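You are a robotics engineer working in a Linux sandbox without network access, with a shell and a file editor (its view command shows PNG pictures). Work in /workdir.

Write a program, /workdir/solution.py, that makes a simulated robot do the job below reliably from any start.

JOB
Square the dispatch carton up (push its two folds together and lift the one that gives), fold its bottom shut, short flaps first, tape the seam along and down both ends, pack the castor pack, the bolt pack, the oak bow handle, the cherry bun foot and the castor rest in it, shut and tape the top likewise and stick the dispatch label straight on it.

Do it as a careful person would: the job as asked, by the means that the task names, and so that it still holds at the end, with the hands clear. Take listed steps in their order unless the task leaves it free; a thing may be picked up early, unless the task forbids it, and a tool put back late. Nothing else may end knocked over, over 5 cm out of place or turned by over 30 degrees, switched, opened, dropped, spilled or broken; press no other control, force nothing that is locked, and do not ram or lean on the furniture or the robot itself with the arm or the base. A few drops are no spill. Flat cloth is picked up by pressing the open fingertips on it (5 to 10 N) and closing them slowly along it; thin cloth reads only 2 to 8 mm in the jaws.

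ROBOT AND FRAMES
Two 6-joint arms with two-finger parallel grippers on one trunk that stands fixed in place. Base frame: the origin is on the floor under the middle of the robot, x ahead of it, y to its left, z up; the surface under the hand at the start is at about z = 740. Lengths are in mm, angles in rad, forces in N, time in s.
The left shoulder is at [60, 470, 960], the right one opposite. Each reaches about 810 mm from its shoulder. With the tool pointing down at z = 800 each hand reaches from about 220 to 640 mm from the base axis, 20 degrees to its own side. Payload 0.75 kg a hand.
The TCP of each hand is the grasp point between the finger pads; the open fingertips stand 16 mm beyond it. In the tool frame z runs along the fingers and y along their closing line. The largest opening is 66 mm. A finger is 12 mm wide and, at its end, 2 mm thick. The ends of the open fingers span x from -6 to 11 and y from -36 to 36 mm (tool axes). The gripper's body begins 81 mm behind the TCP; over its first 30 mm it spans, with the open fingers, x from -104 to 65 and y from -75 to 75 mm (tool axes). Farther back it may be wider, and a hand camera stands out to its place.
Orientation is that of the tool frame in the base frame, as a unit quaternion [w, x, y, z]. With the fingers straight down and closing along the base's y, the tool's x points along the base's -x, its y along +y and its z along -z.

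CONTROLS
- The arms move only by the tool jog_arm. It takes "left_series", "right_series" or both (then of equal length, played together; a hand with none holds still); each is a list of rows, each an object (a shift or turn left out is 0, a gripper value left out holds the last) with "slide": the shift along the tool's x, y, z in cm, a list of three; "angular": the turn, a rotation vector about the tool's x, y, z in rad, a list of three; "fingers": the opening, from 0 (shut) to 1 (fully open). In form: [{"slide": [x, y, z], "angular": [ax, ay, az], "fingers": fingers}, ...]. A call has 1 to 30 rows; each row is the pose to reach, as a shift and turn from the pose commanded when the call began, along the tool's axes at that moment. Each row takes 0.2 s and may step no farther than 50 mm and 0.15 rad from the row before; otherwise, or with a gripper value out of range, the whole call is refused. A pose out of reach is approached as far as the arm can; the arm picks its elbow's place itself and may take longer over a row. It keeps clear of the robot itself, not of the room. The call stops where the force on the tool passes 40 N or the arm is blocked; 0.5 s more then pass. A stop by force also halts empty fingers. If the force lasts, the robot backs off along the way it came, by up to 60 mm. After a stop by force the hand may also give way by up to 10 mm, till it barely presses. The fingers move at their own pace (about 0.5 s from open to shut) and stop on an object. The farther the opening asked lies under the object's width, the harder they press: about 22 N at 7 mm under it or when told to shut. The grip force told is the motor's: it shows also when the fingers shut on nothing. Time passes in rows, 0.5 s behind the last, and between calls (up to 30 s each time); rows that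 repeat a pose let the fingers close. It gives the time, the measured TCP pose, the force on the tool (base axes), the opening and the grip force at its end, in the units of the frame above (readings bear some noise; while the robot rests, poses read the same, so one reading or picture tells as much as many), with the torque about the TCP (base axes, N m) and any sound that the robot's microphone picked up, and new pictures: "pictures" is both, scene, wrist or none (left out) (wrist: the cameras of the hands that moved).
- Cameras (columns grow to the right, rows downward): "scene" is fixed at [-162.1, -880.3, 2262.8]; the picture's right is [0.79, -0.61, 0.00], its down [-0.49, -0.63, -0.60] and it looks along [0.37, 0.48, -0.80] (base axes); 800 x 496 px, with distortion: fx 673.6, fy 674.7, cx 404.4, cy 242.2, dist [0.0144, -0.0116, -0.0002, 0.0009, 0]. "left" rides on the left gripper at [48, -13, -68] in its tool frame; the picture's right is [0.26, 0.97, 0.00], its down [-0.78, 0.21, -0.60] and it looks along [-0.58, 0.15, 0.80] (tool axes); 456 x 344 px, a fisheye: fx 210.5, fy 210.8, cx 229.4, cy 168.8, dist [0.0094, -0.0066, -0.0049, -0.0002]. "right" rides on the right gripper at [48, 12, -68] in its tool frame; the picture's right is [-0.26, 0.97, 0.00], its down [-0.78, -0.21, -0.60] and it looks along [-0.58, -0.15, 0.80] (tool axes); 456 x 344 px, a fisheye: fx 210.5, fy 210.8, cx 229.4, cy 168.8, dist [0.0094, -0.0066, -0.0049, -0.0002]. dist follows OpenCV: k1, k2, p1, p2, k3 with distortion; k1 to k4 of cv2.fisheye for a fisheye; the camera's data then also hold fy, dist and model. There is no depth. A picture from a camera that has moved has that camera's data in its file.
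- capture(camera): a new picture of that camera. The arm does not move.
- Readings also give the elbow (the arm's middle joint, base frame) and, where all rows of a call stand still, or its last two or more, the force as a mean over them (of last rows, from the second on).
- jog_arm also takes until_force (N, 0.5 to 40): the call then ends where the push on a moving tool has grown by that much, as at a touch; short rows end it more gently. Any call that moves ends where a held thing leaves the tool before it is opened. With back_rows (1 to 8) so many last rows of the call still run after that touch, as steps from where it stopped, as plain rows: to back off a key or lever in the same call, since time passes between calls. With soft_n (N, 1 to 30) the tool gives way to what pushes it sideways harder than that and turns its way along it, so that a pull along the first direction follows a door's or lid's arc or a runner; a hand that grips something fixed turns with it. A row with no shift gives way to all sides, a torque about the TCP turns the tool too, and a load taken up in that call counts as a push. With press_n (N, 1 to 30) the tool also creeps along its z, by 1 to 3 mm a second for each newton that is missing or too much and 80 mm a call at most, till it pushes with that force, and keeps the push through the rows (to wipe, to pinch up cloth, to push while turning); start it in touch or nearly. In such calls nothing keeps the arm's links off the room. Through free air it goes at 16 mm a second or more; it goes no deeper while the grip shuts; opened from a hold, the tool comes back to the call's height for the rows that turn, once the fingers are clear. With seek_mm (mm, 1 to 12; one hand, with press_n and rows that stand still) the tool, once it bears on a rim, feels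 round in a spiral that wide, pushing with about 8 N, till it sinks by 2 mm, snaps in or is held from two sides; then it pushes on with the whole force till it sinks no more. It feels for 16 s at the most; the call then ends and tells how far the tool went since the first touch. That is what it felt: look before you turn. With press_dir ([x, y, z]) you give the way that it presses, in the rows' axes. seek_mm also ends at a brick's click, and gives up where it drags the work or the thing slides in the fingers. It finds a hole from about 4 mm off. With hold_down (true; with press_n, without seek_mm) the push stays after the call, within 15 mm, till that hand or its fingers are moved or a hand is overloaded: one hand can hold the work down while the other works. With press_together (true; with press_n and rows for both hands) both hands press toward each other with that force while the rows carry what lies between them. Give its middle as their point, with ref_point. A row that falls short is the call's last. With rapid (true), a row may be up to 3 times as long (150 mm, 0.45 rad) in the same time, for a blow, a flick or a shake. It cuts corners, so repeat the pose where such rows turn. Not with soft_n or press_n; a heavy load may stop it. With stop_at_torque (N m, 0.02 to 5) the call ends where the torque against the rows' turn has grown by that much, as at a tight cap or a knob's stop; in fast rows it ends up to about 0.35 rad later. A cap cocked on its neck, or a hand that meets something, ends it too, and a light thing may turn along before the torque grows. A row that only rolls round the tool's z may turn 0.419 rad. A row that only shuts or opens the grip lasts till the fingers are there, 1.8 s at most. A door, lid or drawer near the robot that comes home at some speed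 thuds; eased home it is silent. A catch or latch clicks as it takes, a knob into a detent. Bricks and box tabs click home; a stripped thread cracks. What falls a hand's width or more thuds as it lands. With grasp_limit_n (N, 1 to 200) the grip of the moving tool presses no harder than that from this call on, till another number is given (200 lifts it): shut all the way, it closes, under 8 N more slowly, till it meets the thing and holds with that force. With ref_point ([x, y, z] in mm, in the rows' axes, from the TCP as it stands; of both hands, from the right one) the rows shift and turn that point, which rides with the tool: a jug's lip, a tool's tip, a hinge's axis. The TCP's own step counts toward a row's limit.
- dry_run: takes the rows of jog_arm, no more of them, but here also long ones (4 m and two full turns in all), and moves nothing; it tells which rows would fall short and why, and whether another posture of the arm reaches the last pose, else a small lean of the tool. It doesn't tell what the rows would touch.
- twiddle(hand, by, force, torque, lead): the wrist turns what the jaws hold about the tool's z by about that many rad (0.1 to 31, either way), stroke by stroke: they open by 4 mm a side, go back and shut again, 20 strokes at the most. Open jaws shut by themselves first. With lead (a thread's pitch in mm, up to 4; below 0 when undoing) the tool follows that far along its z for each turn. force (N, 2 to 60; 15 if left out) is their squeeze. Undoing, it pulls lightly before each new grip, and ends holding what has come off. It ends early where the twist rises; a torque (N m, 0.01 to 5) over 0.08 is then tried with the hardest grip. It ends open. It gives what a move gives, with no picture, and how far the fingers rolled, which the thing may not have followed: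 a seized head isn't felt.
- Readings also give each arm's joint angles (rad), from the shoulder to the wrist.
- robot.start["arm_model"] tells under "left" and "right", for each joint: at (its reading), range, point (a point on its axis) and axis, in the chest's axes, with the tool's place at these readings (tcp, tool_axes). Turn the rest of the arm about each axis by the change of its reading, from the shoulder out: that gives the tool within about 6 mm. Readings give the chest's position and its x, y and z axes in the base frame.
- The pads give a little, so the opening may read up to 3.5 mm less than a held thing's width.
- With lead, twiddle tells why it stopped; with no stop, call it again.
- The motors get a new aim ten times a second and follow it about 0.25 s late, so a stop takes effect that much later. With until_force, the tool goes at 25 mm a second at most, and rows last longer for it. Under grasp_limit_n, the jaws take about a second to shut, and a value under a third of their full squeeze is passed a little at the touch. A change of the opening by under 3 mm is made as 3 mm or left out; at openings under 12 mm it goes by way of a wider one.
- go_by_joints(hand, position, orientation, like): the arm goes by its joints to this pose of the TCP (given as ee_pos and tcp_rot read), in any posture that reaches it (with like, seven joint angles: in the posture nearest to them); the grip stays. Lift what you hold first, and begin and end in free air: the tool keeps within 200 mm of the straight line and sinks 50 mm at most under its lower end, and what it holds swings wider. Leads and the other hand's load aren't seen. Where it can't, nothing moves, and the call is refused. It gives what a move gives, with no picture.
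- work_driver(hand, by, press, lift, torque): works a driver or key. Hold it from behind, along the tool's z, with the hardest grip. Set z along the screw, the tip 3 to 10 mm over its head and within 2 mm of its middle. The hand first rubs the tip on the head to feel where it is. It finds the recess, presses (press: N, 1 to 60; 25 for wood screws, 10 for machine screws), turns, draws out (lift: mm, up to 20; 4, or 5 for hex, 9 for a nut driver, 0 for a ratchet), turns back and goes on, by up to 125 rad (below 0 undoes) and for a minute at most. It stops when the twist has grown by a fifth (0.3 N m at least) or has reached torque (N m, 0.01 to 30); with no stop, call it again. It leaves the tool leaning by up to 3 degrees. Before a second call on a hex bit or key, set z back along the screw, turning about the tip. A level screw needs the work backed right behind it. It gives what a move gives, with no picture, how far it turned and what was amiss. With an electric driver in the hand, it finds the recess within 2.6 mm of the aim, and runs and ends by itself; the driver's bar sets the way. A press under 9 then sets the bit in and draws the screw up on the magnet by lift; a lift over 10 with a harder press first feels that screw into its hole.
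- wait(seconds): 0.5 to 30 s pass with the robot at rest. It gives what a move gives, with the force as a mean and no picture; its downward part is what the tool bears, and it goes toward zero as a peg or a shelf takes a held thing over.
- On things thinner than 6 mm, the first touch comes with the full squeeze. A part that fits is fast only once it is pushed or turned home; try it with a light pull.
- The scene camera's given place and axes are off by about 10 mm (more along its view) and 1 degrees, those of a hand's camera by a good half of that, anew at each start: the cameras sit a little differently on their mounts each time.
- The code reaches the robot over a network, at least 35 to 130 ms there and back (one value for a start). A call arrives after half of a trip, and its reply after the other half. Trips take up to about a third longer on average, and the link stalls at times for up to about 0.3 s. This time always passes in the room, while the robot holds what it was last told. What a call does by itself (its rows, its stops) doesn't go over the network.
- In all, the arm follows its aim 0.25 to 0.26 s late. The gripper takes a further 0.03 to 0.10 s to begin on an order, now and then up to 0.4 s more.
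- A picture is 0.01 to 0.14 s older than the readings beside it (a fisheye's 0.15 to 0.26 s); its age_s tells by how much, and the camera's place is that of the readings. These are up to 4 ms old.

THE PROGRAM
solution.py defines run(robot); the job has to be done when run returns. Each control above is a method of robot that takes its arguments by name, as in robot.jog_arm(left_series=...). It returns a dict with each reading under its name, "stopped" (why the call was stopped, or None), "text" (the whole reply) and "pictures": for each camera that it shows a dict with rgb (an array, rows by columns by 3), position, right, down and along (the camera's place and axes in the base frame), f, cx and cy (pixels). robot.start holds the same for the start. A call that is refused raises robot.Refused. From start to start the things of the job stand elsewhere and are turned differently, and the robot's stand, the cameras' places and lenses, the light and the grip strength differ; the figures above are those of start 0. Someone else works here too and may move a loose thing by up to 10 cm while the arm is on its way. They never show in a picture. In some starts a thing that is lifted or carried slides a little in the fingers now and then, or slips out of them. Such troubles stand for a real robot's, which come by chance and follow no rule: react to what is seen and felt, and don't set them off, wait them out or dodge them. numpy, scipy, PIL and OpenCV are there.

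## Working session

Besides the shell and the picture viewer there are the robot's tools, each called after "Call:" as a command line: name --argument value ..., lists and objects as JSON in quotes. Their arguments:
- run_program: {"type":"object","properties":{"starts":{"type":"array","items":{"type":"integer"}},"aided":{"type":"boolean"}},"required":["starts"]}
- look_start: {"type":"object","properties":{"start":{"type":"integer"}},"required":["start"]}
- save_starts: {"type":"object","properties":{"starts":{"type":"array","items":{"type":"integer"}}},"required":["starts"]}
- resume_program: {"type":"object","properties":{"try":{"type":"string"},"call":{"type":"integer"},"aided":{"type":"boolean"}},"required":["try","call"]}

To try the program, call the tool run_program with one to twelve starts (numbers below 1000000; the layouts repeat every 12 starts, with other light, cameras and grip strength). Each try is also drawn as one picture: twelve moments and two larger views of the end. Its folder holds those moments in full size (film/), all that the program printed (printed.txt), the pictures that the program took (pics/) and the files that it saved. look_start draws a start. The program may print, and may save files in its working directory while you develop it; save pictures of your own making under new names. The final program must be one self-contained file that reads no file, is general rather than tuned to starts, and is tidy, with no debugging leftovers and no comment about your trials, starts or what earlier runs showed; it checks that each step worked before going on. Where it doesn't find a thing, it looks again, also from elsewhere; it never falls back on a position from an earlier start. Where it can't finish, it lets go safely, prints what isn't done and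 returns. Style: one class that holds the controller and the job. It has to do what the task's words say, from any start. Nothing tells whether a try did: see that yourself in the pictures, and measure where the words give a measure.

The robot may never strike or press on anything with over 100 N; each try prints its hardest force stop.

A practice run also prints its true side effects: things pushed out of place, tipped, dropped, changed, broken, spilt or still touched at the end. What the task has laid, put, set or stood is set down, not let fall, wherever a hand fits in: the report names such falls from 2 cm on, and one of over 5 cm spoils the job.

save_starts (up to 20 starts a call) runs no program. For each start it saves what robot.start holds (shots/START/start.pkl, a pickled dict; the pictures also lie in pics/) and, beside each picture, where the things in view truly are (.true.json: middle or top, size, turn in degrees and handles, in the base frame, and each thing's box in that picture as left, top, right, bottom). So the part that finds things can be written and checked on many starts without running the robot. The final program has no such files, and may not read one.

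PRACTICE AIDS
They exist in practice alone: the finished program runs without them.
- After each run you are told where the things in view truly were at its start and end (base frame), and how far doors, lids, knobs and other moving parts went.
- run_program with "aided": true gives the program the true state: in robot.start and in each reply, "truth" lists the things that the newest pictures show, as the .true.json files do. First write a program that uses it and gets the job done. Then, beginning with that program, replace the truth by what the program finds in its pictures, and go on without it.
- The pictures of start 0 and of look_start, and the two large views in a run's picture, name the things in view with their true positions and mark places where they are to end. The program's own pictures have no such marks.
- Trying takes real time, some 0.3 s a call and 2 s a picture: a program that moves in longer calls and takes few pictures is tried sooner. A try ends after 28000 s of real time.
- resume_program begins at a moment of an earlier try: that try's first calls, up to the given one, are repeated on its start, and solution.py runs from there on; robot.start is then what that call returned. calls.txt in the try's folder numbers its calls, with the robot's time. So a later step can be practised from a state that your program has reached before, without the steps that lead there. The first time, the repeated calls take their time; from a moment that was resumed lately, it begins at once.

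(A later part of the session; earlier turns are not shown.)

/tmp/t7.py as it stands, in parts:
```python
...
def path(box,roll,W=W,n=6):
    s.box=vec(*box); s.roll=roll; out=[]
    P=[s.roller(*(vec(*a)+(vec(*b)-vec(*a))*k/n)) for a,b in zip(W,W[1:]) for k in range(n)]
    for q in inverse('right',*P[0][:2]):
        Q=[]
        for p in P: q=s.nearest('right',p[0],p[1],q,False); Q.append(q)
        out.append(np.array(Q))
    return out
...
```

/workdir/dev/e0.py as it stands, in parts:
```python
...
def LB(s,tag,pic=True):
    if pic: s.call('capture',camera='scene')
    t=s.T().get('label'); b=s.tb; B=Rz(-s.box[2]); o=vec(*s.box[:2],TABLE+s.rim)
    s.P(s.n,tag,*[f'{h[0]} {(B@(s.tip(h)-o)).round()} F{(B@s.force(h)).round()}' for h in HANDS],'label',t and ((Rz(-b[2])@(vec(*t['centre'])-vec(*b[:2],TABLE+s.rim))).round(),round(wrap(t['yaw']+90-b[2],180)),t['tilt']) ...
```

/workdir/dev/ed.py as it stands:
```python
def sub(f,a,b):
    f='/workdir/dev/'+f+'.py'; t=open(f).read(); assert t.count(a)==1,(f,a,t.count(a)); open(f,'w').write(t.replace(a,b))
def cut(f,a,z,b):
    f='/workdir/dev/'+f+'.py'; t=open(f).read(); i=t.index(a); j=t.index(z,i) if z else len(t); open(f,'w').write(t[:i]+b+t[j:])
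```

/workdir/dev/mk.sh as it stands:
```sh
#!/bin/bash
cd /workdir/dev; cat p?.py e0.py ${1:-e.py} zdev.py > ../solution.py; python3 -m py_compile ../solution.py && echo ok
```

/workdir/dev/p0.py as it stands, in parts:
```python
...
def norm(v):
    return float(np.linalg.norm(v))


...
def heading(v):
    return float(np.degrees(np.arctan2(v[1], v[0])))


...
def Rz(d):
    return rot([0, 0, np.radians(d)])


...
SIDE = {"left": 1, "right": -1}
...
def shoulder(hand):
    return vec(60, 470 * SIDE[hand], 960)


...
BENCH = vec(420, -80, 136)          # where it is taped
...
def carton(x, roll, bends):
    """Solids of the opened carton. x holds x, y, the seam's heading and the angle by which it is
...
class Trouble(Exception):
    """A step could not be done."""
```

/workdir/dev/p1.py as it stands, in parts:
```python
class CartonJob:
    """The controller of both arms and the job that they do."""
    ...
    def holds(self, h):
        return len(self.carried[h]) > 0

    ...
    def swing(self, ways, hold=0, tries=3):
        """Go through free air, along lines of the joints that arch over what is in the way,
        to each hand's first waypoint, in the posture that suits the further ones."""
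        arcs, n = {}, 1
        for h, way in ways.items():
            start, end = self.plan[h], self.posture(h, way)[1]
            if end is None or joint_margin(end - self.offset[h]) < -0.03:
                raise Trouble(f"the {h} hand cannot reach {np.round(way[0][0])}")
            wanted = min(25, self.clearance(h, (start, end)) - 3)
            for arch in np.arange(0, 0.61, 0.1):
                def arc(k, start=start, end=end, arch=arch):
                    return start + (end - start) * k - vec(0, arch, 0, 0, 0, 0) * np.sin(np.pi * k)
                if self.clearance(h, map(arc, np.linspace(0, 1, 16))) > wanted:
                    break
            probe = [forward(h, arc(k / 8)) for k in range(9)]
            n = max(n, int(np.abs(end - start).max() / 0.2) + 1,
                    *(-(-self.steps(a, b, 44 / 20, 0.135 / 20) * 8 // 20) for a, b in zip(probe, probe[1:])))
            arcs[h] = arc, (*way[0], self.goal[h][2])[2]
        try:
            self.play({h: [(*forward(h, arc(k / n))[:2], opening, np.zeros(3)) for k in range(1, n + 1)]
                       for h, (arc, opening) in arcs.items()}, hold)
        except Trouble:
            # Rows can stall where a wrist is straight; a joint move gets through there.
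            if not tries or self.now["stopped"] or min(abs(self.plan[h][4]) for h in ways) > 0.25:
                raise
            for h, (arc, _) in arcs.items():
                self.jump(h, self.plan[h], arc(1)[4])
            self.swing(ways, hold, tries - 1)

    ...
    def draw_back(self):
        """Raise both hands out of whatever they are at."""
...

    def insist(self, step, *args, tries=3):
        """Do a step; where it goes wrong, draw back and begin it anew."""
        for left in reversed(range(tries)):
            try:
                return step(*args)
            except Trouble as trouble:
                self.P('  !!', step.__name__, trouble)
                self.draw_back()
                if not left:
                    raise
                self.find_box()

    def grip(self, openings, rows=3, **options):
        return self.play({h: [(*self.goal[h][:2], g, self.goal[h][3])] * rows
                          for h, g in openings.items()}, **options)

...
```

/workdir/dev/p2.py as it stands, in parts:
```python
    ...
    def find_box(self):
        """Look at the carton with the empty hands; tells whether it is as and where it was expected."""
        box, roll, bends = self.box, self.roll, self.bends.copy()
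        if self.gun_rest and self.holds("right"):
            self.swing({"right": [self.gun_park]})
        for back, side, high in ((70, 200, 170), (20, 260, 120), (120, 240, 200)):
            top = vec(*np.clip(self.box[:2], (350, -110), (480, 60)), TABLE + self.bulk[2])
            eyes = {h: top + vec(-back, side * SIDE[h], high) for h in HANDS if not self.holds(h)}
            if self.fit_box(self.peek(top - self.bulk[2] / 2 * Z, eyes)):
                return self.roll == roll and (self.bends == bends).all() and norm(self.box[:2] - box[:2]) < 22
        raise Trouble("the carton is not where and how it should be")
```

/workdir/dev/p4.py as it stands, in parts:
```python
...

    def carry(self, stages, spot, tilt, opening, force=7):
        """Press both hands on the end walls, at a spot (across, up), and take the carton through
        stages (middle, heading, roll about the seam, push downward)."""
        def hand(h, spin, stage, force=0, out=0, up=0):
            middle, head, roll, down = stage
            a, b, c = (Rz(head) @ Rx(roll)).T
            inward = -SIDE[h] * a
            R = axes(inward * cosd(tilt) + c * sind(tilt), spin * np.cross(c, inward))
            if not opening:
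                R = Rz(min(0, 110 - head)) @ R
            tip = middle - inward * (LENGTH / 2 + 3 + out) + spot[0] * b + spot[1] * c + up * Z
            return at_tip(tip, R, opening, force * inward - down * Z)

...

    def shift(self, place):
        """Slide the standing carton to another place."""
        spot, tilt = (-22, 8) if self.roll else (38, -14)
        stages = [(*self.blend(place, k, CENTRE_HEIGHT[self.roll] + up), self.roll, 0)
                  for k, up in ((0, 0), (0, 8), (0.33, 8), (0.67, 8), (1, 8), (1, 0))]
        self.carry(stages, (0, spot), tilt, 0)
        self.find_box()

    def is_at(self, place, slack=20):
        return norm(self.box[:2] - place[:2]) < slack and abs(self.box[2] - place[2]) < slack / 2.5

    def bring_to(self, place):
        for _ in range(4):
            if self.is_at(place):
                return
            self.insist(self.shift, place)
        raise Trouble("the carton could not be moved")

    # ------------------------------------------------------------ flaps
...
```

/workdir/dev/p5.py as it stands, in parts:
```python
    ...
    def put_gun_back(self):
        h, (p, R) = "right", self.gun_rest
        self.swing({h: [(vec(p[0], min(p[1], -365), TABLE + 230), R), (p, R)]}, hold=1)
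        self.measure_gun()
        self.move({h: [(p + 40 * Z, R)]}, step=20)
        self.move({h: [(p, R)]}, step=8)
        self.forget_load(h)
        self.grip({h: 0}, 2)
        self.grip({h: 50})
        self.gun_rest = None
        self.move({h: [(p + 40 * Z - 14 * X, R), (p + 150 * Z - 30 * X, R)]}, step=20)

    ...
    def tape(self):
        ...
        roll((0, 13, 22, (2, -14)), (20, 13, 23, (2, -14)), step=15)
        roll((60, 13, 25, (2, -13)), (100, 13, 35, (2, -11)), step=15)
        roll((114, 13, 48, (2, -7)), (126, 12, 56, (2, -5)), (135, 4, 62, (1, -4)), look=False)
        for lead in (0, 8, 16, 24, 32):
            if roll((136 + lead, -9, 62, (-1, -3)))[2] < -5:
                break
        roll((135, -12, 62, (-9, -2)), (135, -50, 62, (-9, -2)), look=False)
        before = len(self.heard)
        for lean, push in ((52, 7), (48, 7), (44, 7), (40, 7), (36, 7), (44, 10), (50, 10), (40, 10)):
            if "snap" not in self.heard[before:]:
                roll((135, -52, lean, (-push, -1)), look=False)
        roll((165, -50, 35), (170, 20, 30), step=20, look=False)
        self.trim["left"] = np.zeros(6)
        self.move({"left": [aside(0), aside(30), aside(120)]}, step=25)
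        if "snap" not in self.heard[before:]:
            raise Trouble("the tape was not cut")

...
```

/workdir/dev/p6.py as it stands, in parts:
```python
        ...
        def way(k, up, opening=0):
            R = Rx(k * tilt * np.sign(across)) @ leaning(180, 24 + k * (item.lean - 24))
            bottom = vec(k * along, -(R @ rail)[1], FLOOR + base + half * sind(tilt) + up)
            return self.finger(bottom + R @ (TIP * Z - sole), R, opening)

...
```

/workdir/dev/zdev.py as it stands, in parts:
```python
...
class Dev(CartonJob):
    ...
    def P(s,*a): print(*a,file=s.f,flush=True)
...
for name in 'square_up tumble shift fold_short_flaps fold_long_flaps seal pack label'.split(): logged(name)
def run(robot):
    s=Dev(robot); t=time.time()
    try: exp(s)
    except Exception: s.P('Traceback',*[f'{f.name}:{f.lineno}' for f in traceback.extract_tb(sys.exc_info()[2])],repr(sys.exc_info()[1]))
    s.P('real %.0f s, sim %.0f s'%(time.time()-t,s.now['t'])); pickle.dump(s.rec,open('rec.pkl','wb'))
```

```bash
cd /workdir && python3 - <<'E'
import sys; sys.path.insert(0,'/workdir/dev')
from ed import *
sub('p1','''    def insist(self, step''','''    def stand_aside(self, h):
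        """Turn a raised arm outward, out of the other's way."""
        p, R = self.goal[h][:2]
        turn = Rz(SIDE[h] * max(0, -20 - SIDE[h] * heading(p - shoulder(h))))
        self.swing({h: [(shoulder(h) + turn @ (p - shoulder(h)), turn @ R)]})

    def insist(self, step''')
sub('p2','''        if self.gun_rest and self.holds("right"):
            self.swing({"right": [self.gun_park]})
''','''        if self.gun_rest and self.holds("right") and norm(self.goal["right"][0] - self.gun_park[0]) > 5:
            self.stand_aside("left")
            self.swing({"right": [self.gun_park]})
''')
sub('p5','''        h, (p, R) = "right", self.gun_rest
''','''        h, (p, R) = "right", self.gun_rest
        self.stand_aside("left")
''')
sub('p5','''        for lean, push in ((52, 7), (48, 7), (44, 7), (40, 7), (36, 7), (44, 10), (50, 10), (40, 10)):
''','''        for lean, push in ((52, 7), (48, 7), (44, 7), (40, 7), (36, 7), (44, 10), (50, 10), (40, 10), (34, 10),
                           (44, 13), (52, 13), (40, 13)):
''')
sub('p4','''    def carry(self, stages, spot, tilt, opening, force=7):
        """Press both hands on the end walls, at a spot (across, up), and take the carton through
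        stages (middle, heading, roll about the seam, push downward)."""''','''    def carry(self, stages, spot, tilt, opening, bearing=110, force=7):
        """Press both hands on the end walls, at a spot (across, up), and take the carton through
        stages (middle, heading, roll about the seam, push downward). The hands turn with the
        carton, but not beyond a bearing."""''')
sub('p4','''            if not opening:
                R = Rz(min(0, 110 - head)) @ R
''','''            R = Rz(min(0, bearing - head)) @ R
''')
sub('p4','''    def shift(self, place):''','''    def shift(self, place, bearing):''')
sub('p4','''(0, spot), tilt, 0)''','''(0, spot), tilt, 0, bearing)''')
sub('p4','''        for _ in range(4):
            if self.is_at(place):
                return
            self.insist(self.shift, place)
        raise Trouble("the carton could not be moved")
''','''        for bearing in (110, 110, 100, 90, 90, 110):
            if not self.is_at(place):
                self.attempt(self.shift, place, bearing)
        if not self.is_at(place):
            raise Trouble("the carton could not be moved")
''')
cut('p1','''    def insist(self, step''','''    def grip(self''','''    def attempt(self, step, *args):
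        """Do a step; where it goes wrong, draw back and look at the carton."""
        try:
            step(*args)
        except Trouble as trouble:
            self.P('  !!', step.__name__, trouble)
            self.draw_back()
            self.find_box()

    def insist(self, step, *args, tries=3):
        """Do a step; where it goes wrong, draw back and begin it anew."""
        for left in reversed(range(tries)):
            try:
                return step(*args)
            except Trouble as trouble:
                self.P('  !!', step.__name__, trouble)
                self.draw_back()
                if not left:
                    raise
                self.find_box()

''')
E
grep -n "carry(" dev/p?.py; cat dev/p3.py; sed -n 1,148p dev/p0.py
```

```text
dev/p4.py:8:    def carry(self, stages, spot, tilt, opening, bearing=110, force=7):
dev/p4.py:64:        self.carry(stages, spot, tilt, 44)
dev/p4.py:79:        self.carry(stages, (0, spot), tilt, 0, bearing)

    # ------------------------------------------------------------ squaring up

    def at_fold(self, y, z, lean, push=(0, 0), opening=0):
        """The right-hand fingertip on the line along which the flat carton is pushed."""
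        C = Rz(self.flat[2])
        tip = vec(-25, y + opening / 2 * cosd(lean), z + opening / 2 * sind(lean))
        return at_tip(vec(*self.flat[:2], TABLE) + C @ tip, C @ Rx(lean) @ DOWN, opening, C @ vec(0, *push))

    def on_line(self, h):
        return (Rz(-self.flat[2]) @ (self.tip(h) - vec(*self.flat[:2], TABLE)))[1:]

    def look_for_flat(self, angles):
        for back, high in ((110, 1100), (60, 1060), (150, 1140)):
            middle = vec(*self.flat[:2], TABLE) - 60 * Rz(self.flat[2]) @ Y
            eyes = {h: vec(middle[0] - back, middle[1] + 190 * SIDE[h], high) for h in HANDS}
            cams = self.peek(middle, eyes)
            flat, share = max((self.locate(cams, flat_solids, np.r_[self.flat[:3], angle], TAN, 120, 24)
                               for angle in angles), key=lambda found: found[1])
            self.P('   flat', flat, share)
            if share > 0.65:
                self.flat = flat
                return
        raise Trouble("the carton was not found")

    def make_room(self):
        """Rake the flat carton's right end nearer where the tape roll is in the right hand's way,
        or where that arm would be too soft to push."""
        h, roll = "right", gun_solids(self.find_gun())[0].mean(0)
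        for _ in range(3):
            C, origin = Rz(self.flat[2]), vec(*self.flat[:2], TABLE)
            x, y, _ = C.T @ (roll - origin)
            far = max((82 - x) * (np.hypot(x + 25, min(0, y + 365)) < 66),
                      55 * (self.give(h, self.at_fold(-290, 8, 20), C @ Y) > 3))
            self.P('   roll', x, y, far)
            if not far:
                return
            R = leaning(self.flat[2] + 10, 22)
            ways = [at_tip(origin + C @ vec(along, -245, up), R, 0, (0, 0, -push)) for along, up, push in (
                (160, 110, 0), (160, 20, 0), (160, 2, 0), (155, 2, 2), (160 - far, 2, 2), (170 - far, 8, 0),
                (170 - far, 110, 0))]
            self.swing({h: ways})
            self.move({h: ways[1:]}, step=15)
            self.look_for_flat([2])

    def brace(self):
        """Set the left fingertip down behind the left fold, after easing aside what lies there."""
        at, high = self.at_fold, 100 + WIDTH * sind(self.flat[3])
        for _ in range(3):
            self.swing({"left": [at(135, 100, -8), at(128, 0, -30)], "right": [at(-303, high, 20)]}, hold=1)
            flat, share = self.locate([self.sight(h) for h in HANDS], flat_solids, self.flat, TAN, 30, 0)
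            self.P('   hover', flat - self.flat, share)
            if share > 0.3 and norm(flat[:2] - self.flat[:2]) < 14:
                break
            self.look_for_flat([self.flat[3]])
        if self.flat[3] < 8:
            self.move({"left": [at(112, 50, 12), at(112, 16, 12), at(138, 14, 12), at(142, 6, 12), at(172, 6, 12)],
                       "right": [at(-301, 20, 20)]}, step=20)
        self.move({"left": [at(134, 8, -14)]}, step=20)
        self.move({"left": [at(130, 4, -20), at(128, 2, -30), at(128, 0, -30, (0, -4))]}, step=8)
        if self.on_line("left")[1] > 6:
            raise Trouble("the left fingertip did not come down on the table")

    def break_folds(self, force, height):
        """Push the two folds together and lift the right one."""
        at = self.at_fold
        self.move({"right": [at(-300, 4, 20), at(-300, 2, 20), at(-300, 0, 20, (0, -4))]}, step=8)
        stop, low = self.on_line("left"), self.on_line("right")[1] + height
        self.P('   table', self.on_line("left"), self.on_line("right"))
        self.move({"left": [at(*stop, -30, (0, -0.7 * force))], "right": [at(-300, low, 20)]}, step=10)
        fold = stop[0] - 413
        left, right = (min(share * force, 60 / self.give(h, self.goal[h], Rz(self.flat[2]) @ Y))
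                       for h, share in zip(HANDS, (0.8, 1)))
        self.move({"left": [at(*stop, -30, (-left, -0.7 * force))],
                   "right": [at(fold, low, 20), at(fold, low, 20, (right, 0)),
                             at(fold + 2, 25, 16, (right, 1)), at(fold + 5, 45, 2, (right, 1))]}, step=8)
        self.show('lift'); self.P('   ', self.on_line("left"), self.on_line("right"))
        if self.on_line("left")[0] - self.on_line("right")[0] < 390 or self.on_line("right")[1] < 30:
            raise Trouble("the folds did not give")
        self.flat[:2] += Rz(self.flat[2])[:2, 1] * (self.on_line("left")[0] - 123)

        def raised(angle, push, lean):
            return at(-125 - WIDTH * cosd(angle), 7 + WIDTH * sind(angle), lean, (push, 0))

        self.move({"left": [at(123, stop[1], -30, (-8, -9))],
                   "right": [raised(25, 11, 15), raised(40, 9, 25)]}, step=15)
        self.show('40'); self.P('   ', self.on_line("left"), self.on_line("right"))
        if not 360 < self.on_line("left")[0] - self.on_line("right")[0] < 388:
            raise Trouble("the fold did not come up")
        self.move({"left": [at(123, stop[1], -30, (-6, -8))], "right": [raised(55, 3, 30)]}, step=15)
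        self.move({"left": [at(123, stop[1], -30, (-2, -4))],
                   "right": [raised(40, 2, 25), raised(20, 0, 15), at(-305, 70, 12), at(-305, 100, 12)]}, step=20)
        self.flat[3] = 15

    def bend_folds(self):
        """Hook the raised fold and take it over the top and well past square, for it springs back."""
        at, lean, first = self.at_fold, 12, self.flat[3] - 3
        low = self.on_line("left")[1]

        def hook(angle, push=(0, 0), slid=0, up=0, back=0):
            angle = max(angle, first)
            tipped = np.interp(angle, [110, 160], [lean, 0])
            hang = FULL_OPEN * sind(tipped)
            y = -LENGTH / 2 - WIDTH * cosd(angle) - BOARD * min(1, 1 / np.tan(np.radians(angle / 2)))
            y += hang * (np.tan(np.radians(tipped)) - np.tan(np.radians(max(0, angle - 90))))
            return at(y + slid - back, 7 + WIDTH * sind(angle) - hang + up, tipped, push, FULL_OPEN)

        shift = max(range(0, -171, -10), key=lambda slid: -abs(self.flat[1] + slid + 70) / 1000 + min(
            self.posture("left", [at(123 + slid, 0, -42)])[0], self.posture("right", [hook(133, slid=slid)])[0]))
        self.move({"right": [hook(0, up=60, back=15), hook(0, back=15), hook(0)]}, step=20)
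        self.move({"left": [at(123, low, -30, (-6, -6))],
                   "right": [hook(13, (8, 0)), hook(20, (8, 0)), hook(40, (7, 0)), hook(55, (6, -1))]}, step=15)
        self.show('hook55')
        self.move({"left": [at(123, low + 4, -30, (-4, 0))], "right": [hook(58, (4, -3))]}, step=8)
        slides = [(62, 0.4 * shift), (70, 0.8 * shift), (80, 0.95 * shift), (90, shift)]
        self.move({"left": [at(123 + slid, low + 4, -30 if angle < 75 else -42, (-4, 0)) for angle, slid in slides],
                   "right": [hook(angle, (4, -3), slid) for angle, slid in slides]}, step=15)
        self.move({"right": [hook(90, (2, -8), shift)]}, step=15)
        self.show('90')
        self.move({"left": [at(150 + shift, 30, -42), at(210 + shift, 100, -42), at(200, 150, -30)]})
        self.move({"right": [hook(angle, (0, -5), shift) for angle in np.linspace(90, 133, 6)]}, step=20)
        self.show('133')
        self.call("wait", seconds=15)
        self.move({"right": [hook(angle, (0, -2), shift) for angle in (125, 115, 105, 97)]
                   + [hook(95, slid=shift, up=40, back=15), hook(95, slid=shift - 60, up=70)]}, step=25)
        self.flat[:2] += Rz(self.flat[2])[:2, 1] * shift

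    def square_up(self):
        self.flat = np.r_[self.calibrate(), 2]
        self.make_room()
        for force, height in ((20, 8), (23, 6), (23, 10), (21, 7), (23, 8)):
            try:
                self.brace()
                if self.flat[3] < 8:
                    self.break_folds(force, height)
                self.bend_folds()
                self.box, self.roll = self.flat[:3] + (0, 0, 90), 90
                self.find_box()
                if abs(self.rack) < 12:
                    return
            except Trouble as trouble:
                self.P('  !!', trouble)
                self.draw_back()
            self.roll = None
            self.look_for_flat((2, 16, 45, 75))
        raise Trouble("the carton did not stay square")
"""Square up, tape, pack, close and label a dispatch carton with two soft arms."""
from contextlib import suppress
from typing import NamedTuple

import cv2
import numpy as np
from scipy.ndimage import gaussian_filter, map_coordinates
from scipy.optimize import least_squares
from scipy.spatial.transform import Rotation


# ---------------------------------------------------------------- geometry (mm, degrees)

def vec(*a):
    return np.array(a, float)


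def norm(v):
    return float(np.linalg.norm(v))


def unit(v):
    return np.asarray(v, float) / norm(v)


def sind(d):
    return np.sin(np.radians(d))


def cosd(d):
    return np.cos(np.radians(d))


def wrap(a, period=360.0):
    return (a + period / 2) % period - period / 2


def heading(v):
    return float(np.degrees(np.arctan2(v[1], v[0])))


def rot(v):
    """Rotation matrix of a rotation vector in radians."""
    return cv2.Rodrigues(np.asarray(v, float))[0]


def rotvec(R):
    return Rotation.from_matrix(R).as_rotvec()


def Rx(d):
    return rot([np.radians(d), 0, 0])


def Ry(d):
    return rot([0, np.radians(d), 0])


def Rz(d):
    return rot([0, 0, np.radians(d)])


def axes(z, y):
    """Orientation with this z axis and its y axis as near to y as can be."""
    z = unit(z)
    y = unit(y - z * np.dot(y, z))
    return np.column_stack([np.cross(y, z), y, z])


X, Y, Z = np.eye(3)
DOWN = axes(-Z, Y)
TABLE = 740.0


def leaning(head, lean, roll=0):
    """Tool tipped from straight down toward a heading; at roll 0 its camera is underneath."""
    return Rz(head) @ Ry(-lean) @ DOWN @ Rz(roll)


# ---------------------------------------------------------------- the arms

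HANDS = ("left", "right")
SIDE = {"left": 1, "right": -1}
UPPER_ARM, FOREARM, HAND, ELBOW_BEND, TIP = 305.9, 300.0, 200.0, 0.1965, 16.0
FULL_OPEN = 66.0
JOINT_LOW = vec(-3.054, -1.815, 0.3, -3.054, -1.833, -3.054)
JOINT_HIGH = vec(3.054, 1.222, 3.107, 3.054, 2.199, 3.054)
STIFFNESS = vec(72, 250, 227, 70, 160, 22)                  # N m / rad
FRICTION = np.radians([0.25, 0.6, 0.58, 0.25, 0.18, 0.4])   # lag behind the command
SAG = np.radians([0, 0.13, 0.15, 0.85, 0.5, 0])             # per N m of own weight
FLEX = np.radians([0, 0, 0, 1.1, 0.5, 0])                   # per N m, unseen by the motors
HAND_OUTLINE = np.array([(x, y * s, z) for s in (-1, 1) for x, y, z in (
    (0, 36, 16), (0, 45, -35), (0, 75, -81), (0, 75, -115), (-104, 25, -81), (-104, 25, -125),
    (65, 25, -65), (65, 25, -110), (0, 35, -200))], float)


def shoulder(hand):
    return vec(60, 470 * SIDE[hand], 960)


def forward(hand, q):
    """TCP, tool axes, Jacobian (m, rad) and the joint torques of the arm's own weight."""
    s, base = -SIDE[hand], shoulder(hand)
    waist = rot([0, 0, s * q[0]])
    elbow = base + waist @ rot([0, q[1] + ELBOW_BEND, 0])[:, 2] * UPPER_ARM
    fore = waist @ rot([0, q[1] + q[2], 0])
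    wrist = elbow + fore[:, 2] * FOREARM
    rolled = fore @ rot([0, 0, s * q[3]])
    bent = rolled @ rot([0, q[4], 0])
    R = bent @ rot([0, 0, s * q[5]])
    p = wrist + HAND * R[:, 2]
    axis = np.array([s * Z, waist[:, 1], waist[:, 1], s * fore[:, 2], rolled[:, 1], s * R[:, 2]])
    pivot = np.array([base, base, elbow, wrist, wrist, wrist])
    lever = np.cross(axis, p - pivot) / 1000
    weight = np.zeros(6)
    for newton, place, n in ((8, (base + elbow) / 2, 2), (9, (elbow + wrist) / 2, 3),
                             (9, wrist + 70 * R[:, 2], 6)):
        arm = (place - pivot[:n]) / 1000
        weight[:n] -= newton * (axis[:n, 0] * arm[:, 1] - axis[:n, 1] * arm[:, 0])
    return p, R, np.hstack([lever, axis]).T, weight


def inverse(hand, p, R):
    """Joint angles of both wrist postures; none when the pose is out of reach."""
    s = -SIDE[hand]
    w = p - HAND * R[:, 2] - shoulder(hand)
    d = norm(w)
    if not 60 < d < UPPER_ARM + FOREARM - 0.5:
        return []
    yaw, pitch = np.arctan2(w[1], w[0]), np.arctan2(np.hypot(w[0], w[1]), w[2])
    a = pitch - np.arccos((UPPER_ARM ** 2 + d * d - FOREARM ** 2) / (2 * UPPER_ARM * d))
    b = pitch + np.arccos((FOREARM ** 2 + d * d - UPPER_ARM ** 2) / (2 * FOREARM * d))
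    M = (rot([0, 0, yaw]) @ rot([0, b, 0])).T @ R
    bend = np.arccos(np.clip(M[2, 2], -1, 1))
    roll, spin = np.arctan2(M[1, 2], M[0, 2]), np.arctan2(M[2, 1], -M[2, 0])
    return [vec(s * yaw, a - ELBOW_BEND, b - a + ELBOW_BEND, s * wrap(roll + k, 2 * np.pi),
                sign * bend, s * wrap(spin + k, 2 * np.pi)) for sign, k in ((1, 0), (-1, np.pi))]


def joint_margin(q):
    return float(np.min(np.minimum(q - JOINT_LOW, JOINT_HIGH - q)))


def gap(points, place, bulk):
    """How far points stay from a block on the table: half length, half width and height."""
    return np.max(np.abs((points - vec(*place[:2], TABLE)) @ Rz(place[2])) - bulk, 1).min()
```

```bash
cd /workdir && cat > dev/e_x.py <<'E'
def exp(s):
    s.find_box(); s.bring_to(BENCH); s.P('done',s.box)
E
sh dev/mk.sh e_x.py; python3 dev/mock.py runs/085_start34 298 | tail -3;  python3 dev/mock.py runs/085_start39 296 | tail -5; cat > dev/final.py <<'E'
"""Strip the development calls from dev/p?.py -> /workdir/final.py"""
import glob,re
src=''.join(open(f).read() for f in sorted(glob.glob('/workdir/dev/p?.py')))
out=[]
for l in src.split('\n'):
    if re.match(r"\s*(self\.(P|show|showgun|showfit|init_job)\(|self\.cands =|if not look: self\.showgun)",l): continue
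    l=re.sub(r"; (LB\(self|self\.showgun\().*$","",l)
    out.append(l)
src='\n'.join(out)
src=re.sub(r'\n\n\n+(    # -)',r'\n\n\1',src)
src=re.sub(r'([^\n])\n(    # ------|    def seat)',r'\1\n\n\2',src)
src=re.sub(r'except Trouble as trouble:\n(?!.*trouble)',r'except Trouble:\n',src) if 0 else src
L=src.split('\n')
for i,l in enumerate(L):
    if l.strip()=='except Trouble as trouble:':
        ind=len(l)-len(l.lstrip()); j=i+1
        while L[j].strip() and len(L[j])-len(L[j].lstrip())>ind: j+=1
        if not any('trouble' in k for k in L[i+1:j]): L[i]=l.replace(' as trouble','')
src='\n'.join(L).rstrip('\n')+'\n\n\ndef run(robot):\n    CartonJob(robot).run()\n'
open('/workdir/final.py','w').write(src)
E
python3 dev/final.py; python3 -m py_compile final.py; python3 -m pyflakes final.py; wc final.py
```

```text
ok
real 0 s, sim 647 s
  !! g the right hand cannot reach [ 593. -176.  885.]   !! g the right hand cannot reach [ 593. -176.  885.] real 0 s, sim 615 s
 1820 11575 89138 final.py
python3.13: No module named pyflakes
```

Call:
resume_program --try "085_start34" --call 298 --aided true

```text
start 34: the program ran to its end; ended at 665 s after 20 calls; force stops 0; side effects: none; picture: runs/087_start34/film.png
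truly, at the start (base frame, mm): dispatch carton middle [440.0, 40.0, 742.0], turned -90.0 degrees; castor pack middle [640.0, 226.0, 757.0], turned 125.0 degrees; dispatch carton inside top [395.0, 40.0, 828.0], turned -90.0 degrees; bolt pack middle [482.0, 369.0, 755.0], turned -172.0 degrees; oak bow handle middle [429.0, 223.0, 755.0], turned -171.0 degrees; cherry bun foot middle [325.0, 225.0, 759.0], turned -90.0 degrees; castor rest middle [356.0, 353.0, 749.0], turned -173.0 degrees; dispatch label middle [525.0, -490.0, 815.0], turned -90.0 degrees; dispatch carton front bottom flap middle [346.0, 40.0, 742.0], turned to 0.0 degrees (shut 90.0, open 0.0); dispatch carton back bottom flap middle [346.0, -130.0, 752.0], turned to 0.0 degrees (shut 90.0, open 0.0); dispatch carton left bottom flap middle [350.0, 75.0, 749.0], turned to 0.0 degrees (shut 90.0, open 0.0); dispatch carton back wall middle [440.0, -130.0, 752.0], turned to 178.0 degrees (shut 90.0, open 0.0); dispatch carton left wall middle [440.0, 75.0, 749.0], turned to 2.0 degrees (shut 90.0, open 0.0); dispatch carton left top flap middle [530.0, 75.0, 749.0], turned to 0.0 degrees (shut 90.0, open 0.0); dispatch carton front top flap middle [534.0, 40.0, 742.0], turned to 0.0 degrees (shut 90.0, open 0.0); dispatch carton back top flap middle [534.0, -130.0, 752.0], turned to 0.0 degrees (shut 90.0, open 0.0)
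truly, at the end (base frame, mm): dispatch carton middle [484.0, -11.0, 792.0], turned -43.0 degrees; castor pack middle [454.0, -31.0, 764.0], turned 133.0 degrees; bolt pack middle [430.0, -74.0, 760.0], turned 133.0 degrees; oak bow handle middle [367.0, -117.0, 755.0], turned 136.0 degrees; cherry bun foot middle [389.0, -104.0, 767.0], turned -24.0 degrees; dispatch label middle [525.0, -490.0, 815.0], turned -90.0 degrees; dispatch carton back top flap middle [360.0, -133.0, 886.0], turned to -0.4 degrees (shut 90.0, open 0.0); dispatch carton front top flap middle [477.0, -18.0, 885.0], turned to 12.9 degrees (shut 90.0, open 0.0); dispatch carton left top flap middle [363.0, -19.0, 847.0], turned to 80.2 degrees (shut 90.0, open 0.0); dispatch carton right top flap middle [480.0, -125.0, 840.0], turned to 88.3 degrees (shut 90.0, open 0.0); dispatch carton left wall middle [333.0, 11.0, 792.0], turned to 92.0 degrees (shut 90.0, open 0.0); dispatch carton back wall middle [360.0, -133.0, 792.0], turned to 88.0 degrees (shut 90.0, open 0.0); dispatch carton right wall middle [510.0, -156.0, 792.0], turned to 92.0 degrees (shut 90.0, open 0.0); dispatch carton left bottom flap middle [363.0, -19.0, 745.0], turned to 89.7 degrees (shut 90.0, open 0.0); red tape gun middle [437.0, -339.0, 769.0], turned -2.0 degrees; dispatch carton right bottom flap middle [480.0, -125.0, 745.0], turned to 89.7 degrees (shut 90.0, open 0.0)
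truly, parts that move: dispatch carton front bottom flap turns from 90 (shut) to 0 (open) degrees: 0 at the start, 0 to 90.1 on the way, 90 at the end; dispatch carton back bottom flap turns from 90 (shut) to 0 (open) degrees: 0 at the start, 0 to 90.1 on the way, 90 at the end; dispatch carton left bottom flap turns from 90 (shut) to 0 (open) degrees: 0 at the start, 0 to 89.9 on the way, 89.7 at the end; dispatch carton back wall turns from 90 (shut) to 0 (open) degrees: 178 at the start, 87.9 to 178 on the way, 88 at the end; dispatch carton left wall turns from 90 (shut) to 0 (open) degrees: 2 at the start, 2 to 92.1 on the way, 92 at the end; dispatch carton left top flap turns from 90 (shut) to 0 (open) degrees: 0 at the start, 0 to 135.7 on the way, 80.2 at the end; dispatch carton front top flap turns from 90 (shut) to 0 (open) degrees: 0 at the start, 0 to 32.7 on the way, 12.9 at the end; dispatch carton back top flap turns from 90 (shut) to 0 (open) degrees: 0 at the start, -10.3 to 3.1 on the way, -0.4 at the end
```

```bash
cd /workdir && sh dev/mk.sh && dev/mall 2>&1 | cut -c1-200
```

```text
ok
0 real 13 s, sim 660 s
1 real 13 s, sim 677 s
2 real 12 s, sim 648 s
3 real 13 s, sim 650 s
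4 real 13 s, sim 653 s
5 real 12 s, sim 655 s
6 real 13 s, sim 663 s
7 real 13 s, sim 650 s
8 real 13 s, sim 687 s
9 real 11 s, sim 673 s
10 real 11 s, sim 652 s
11 real 11 s, sim 657 s
```

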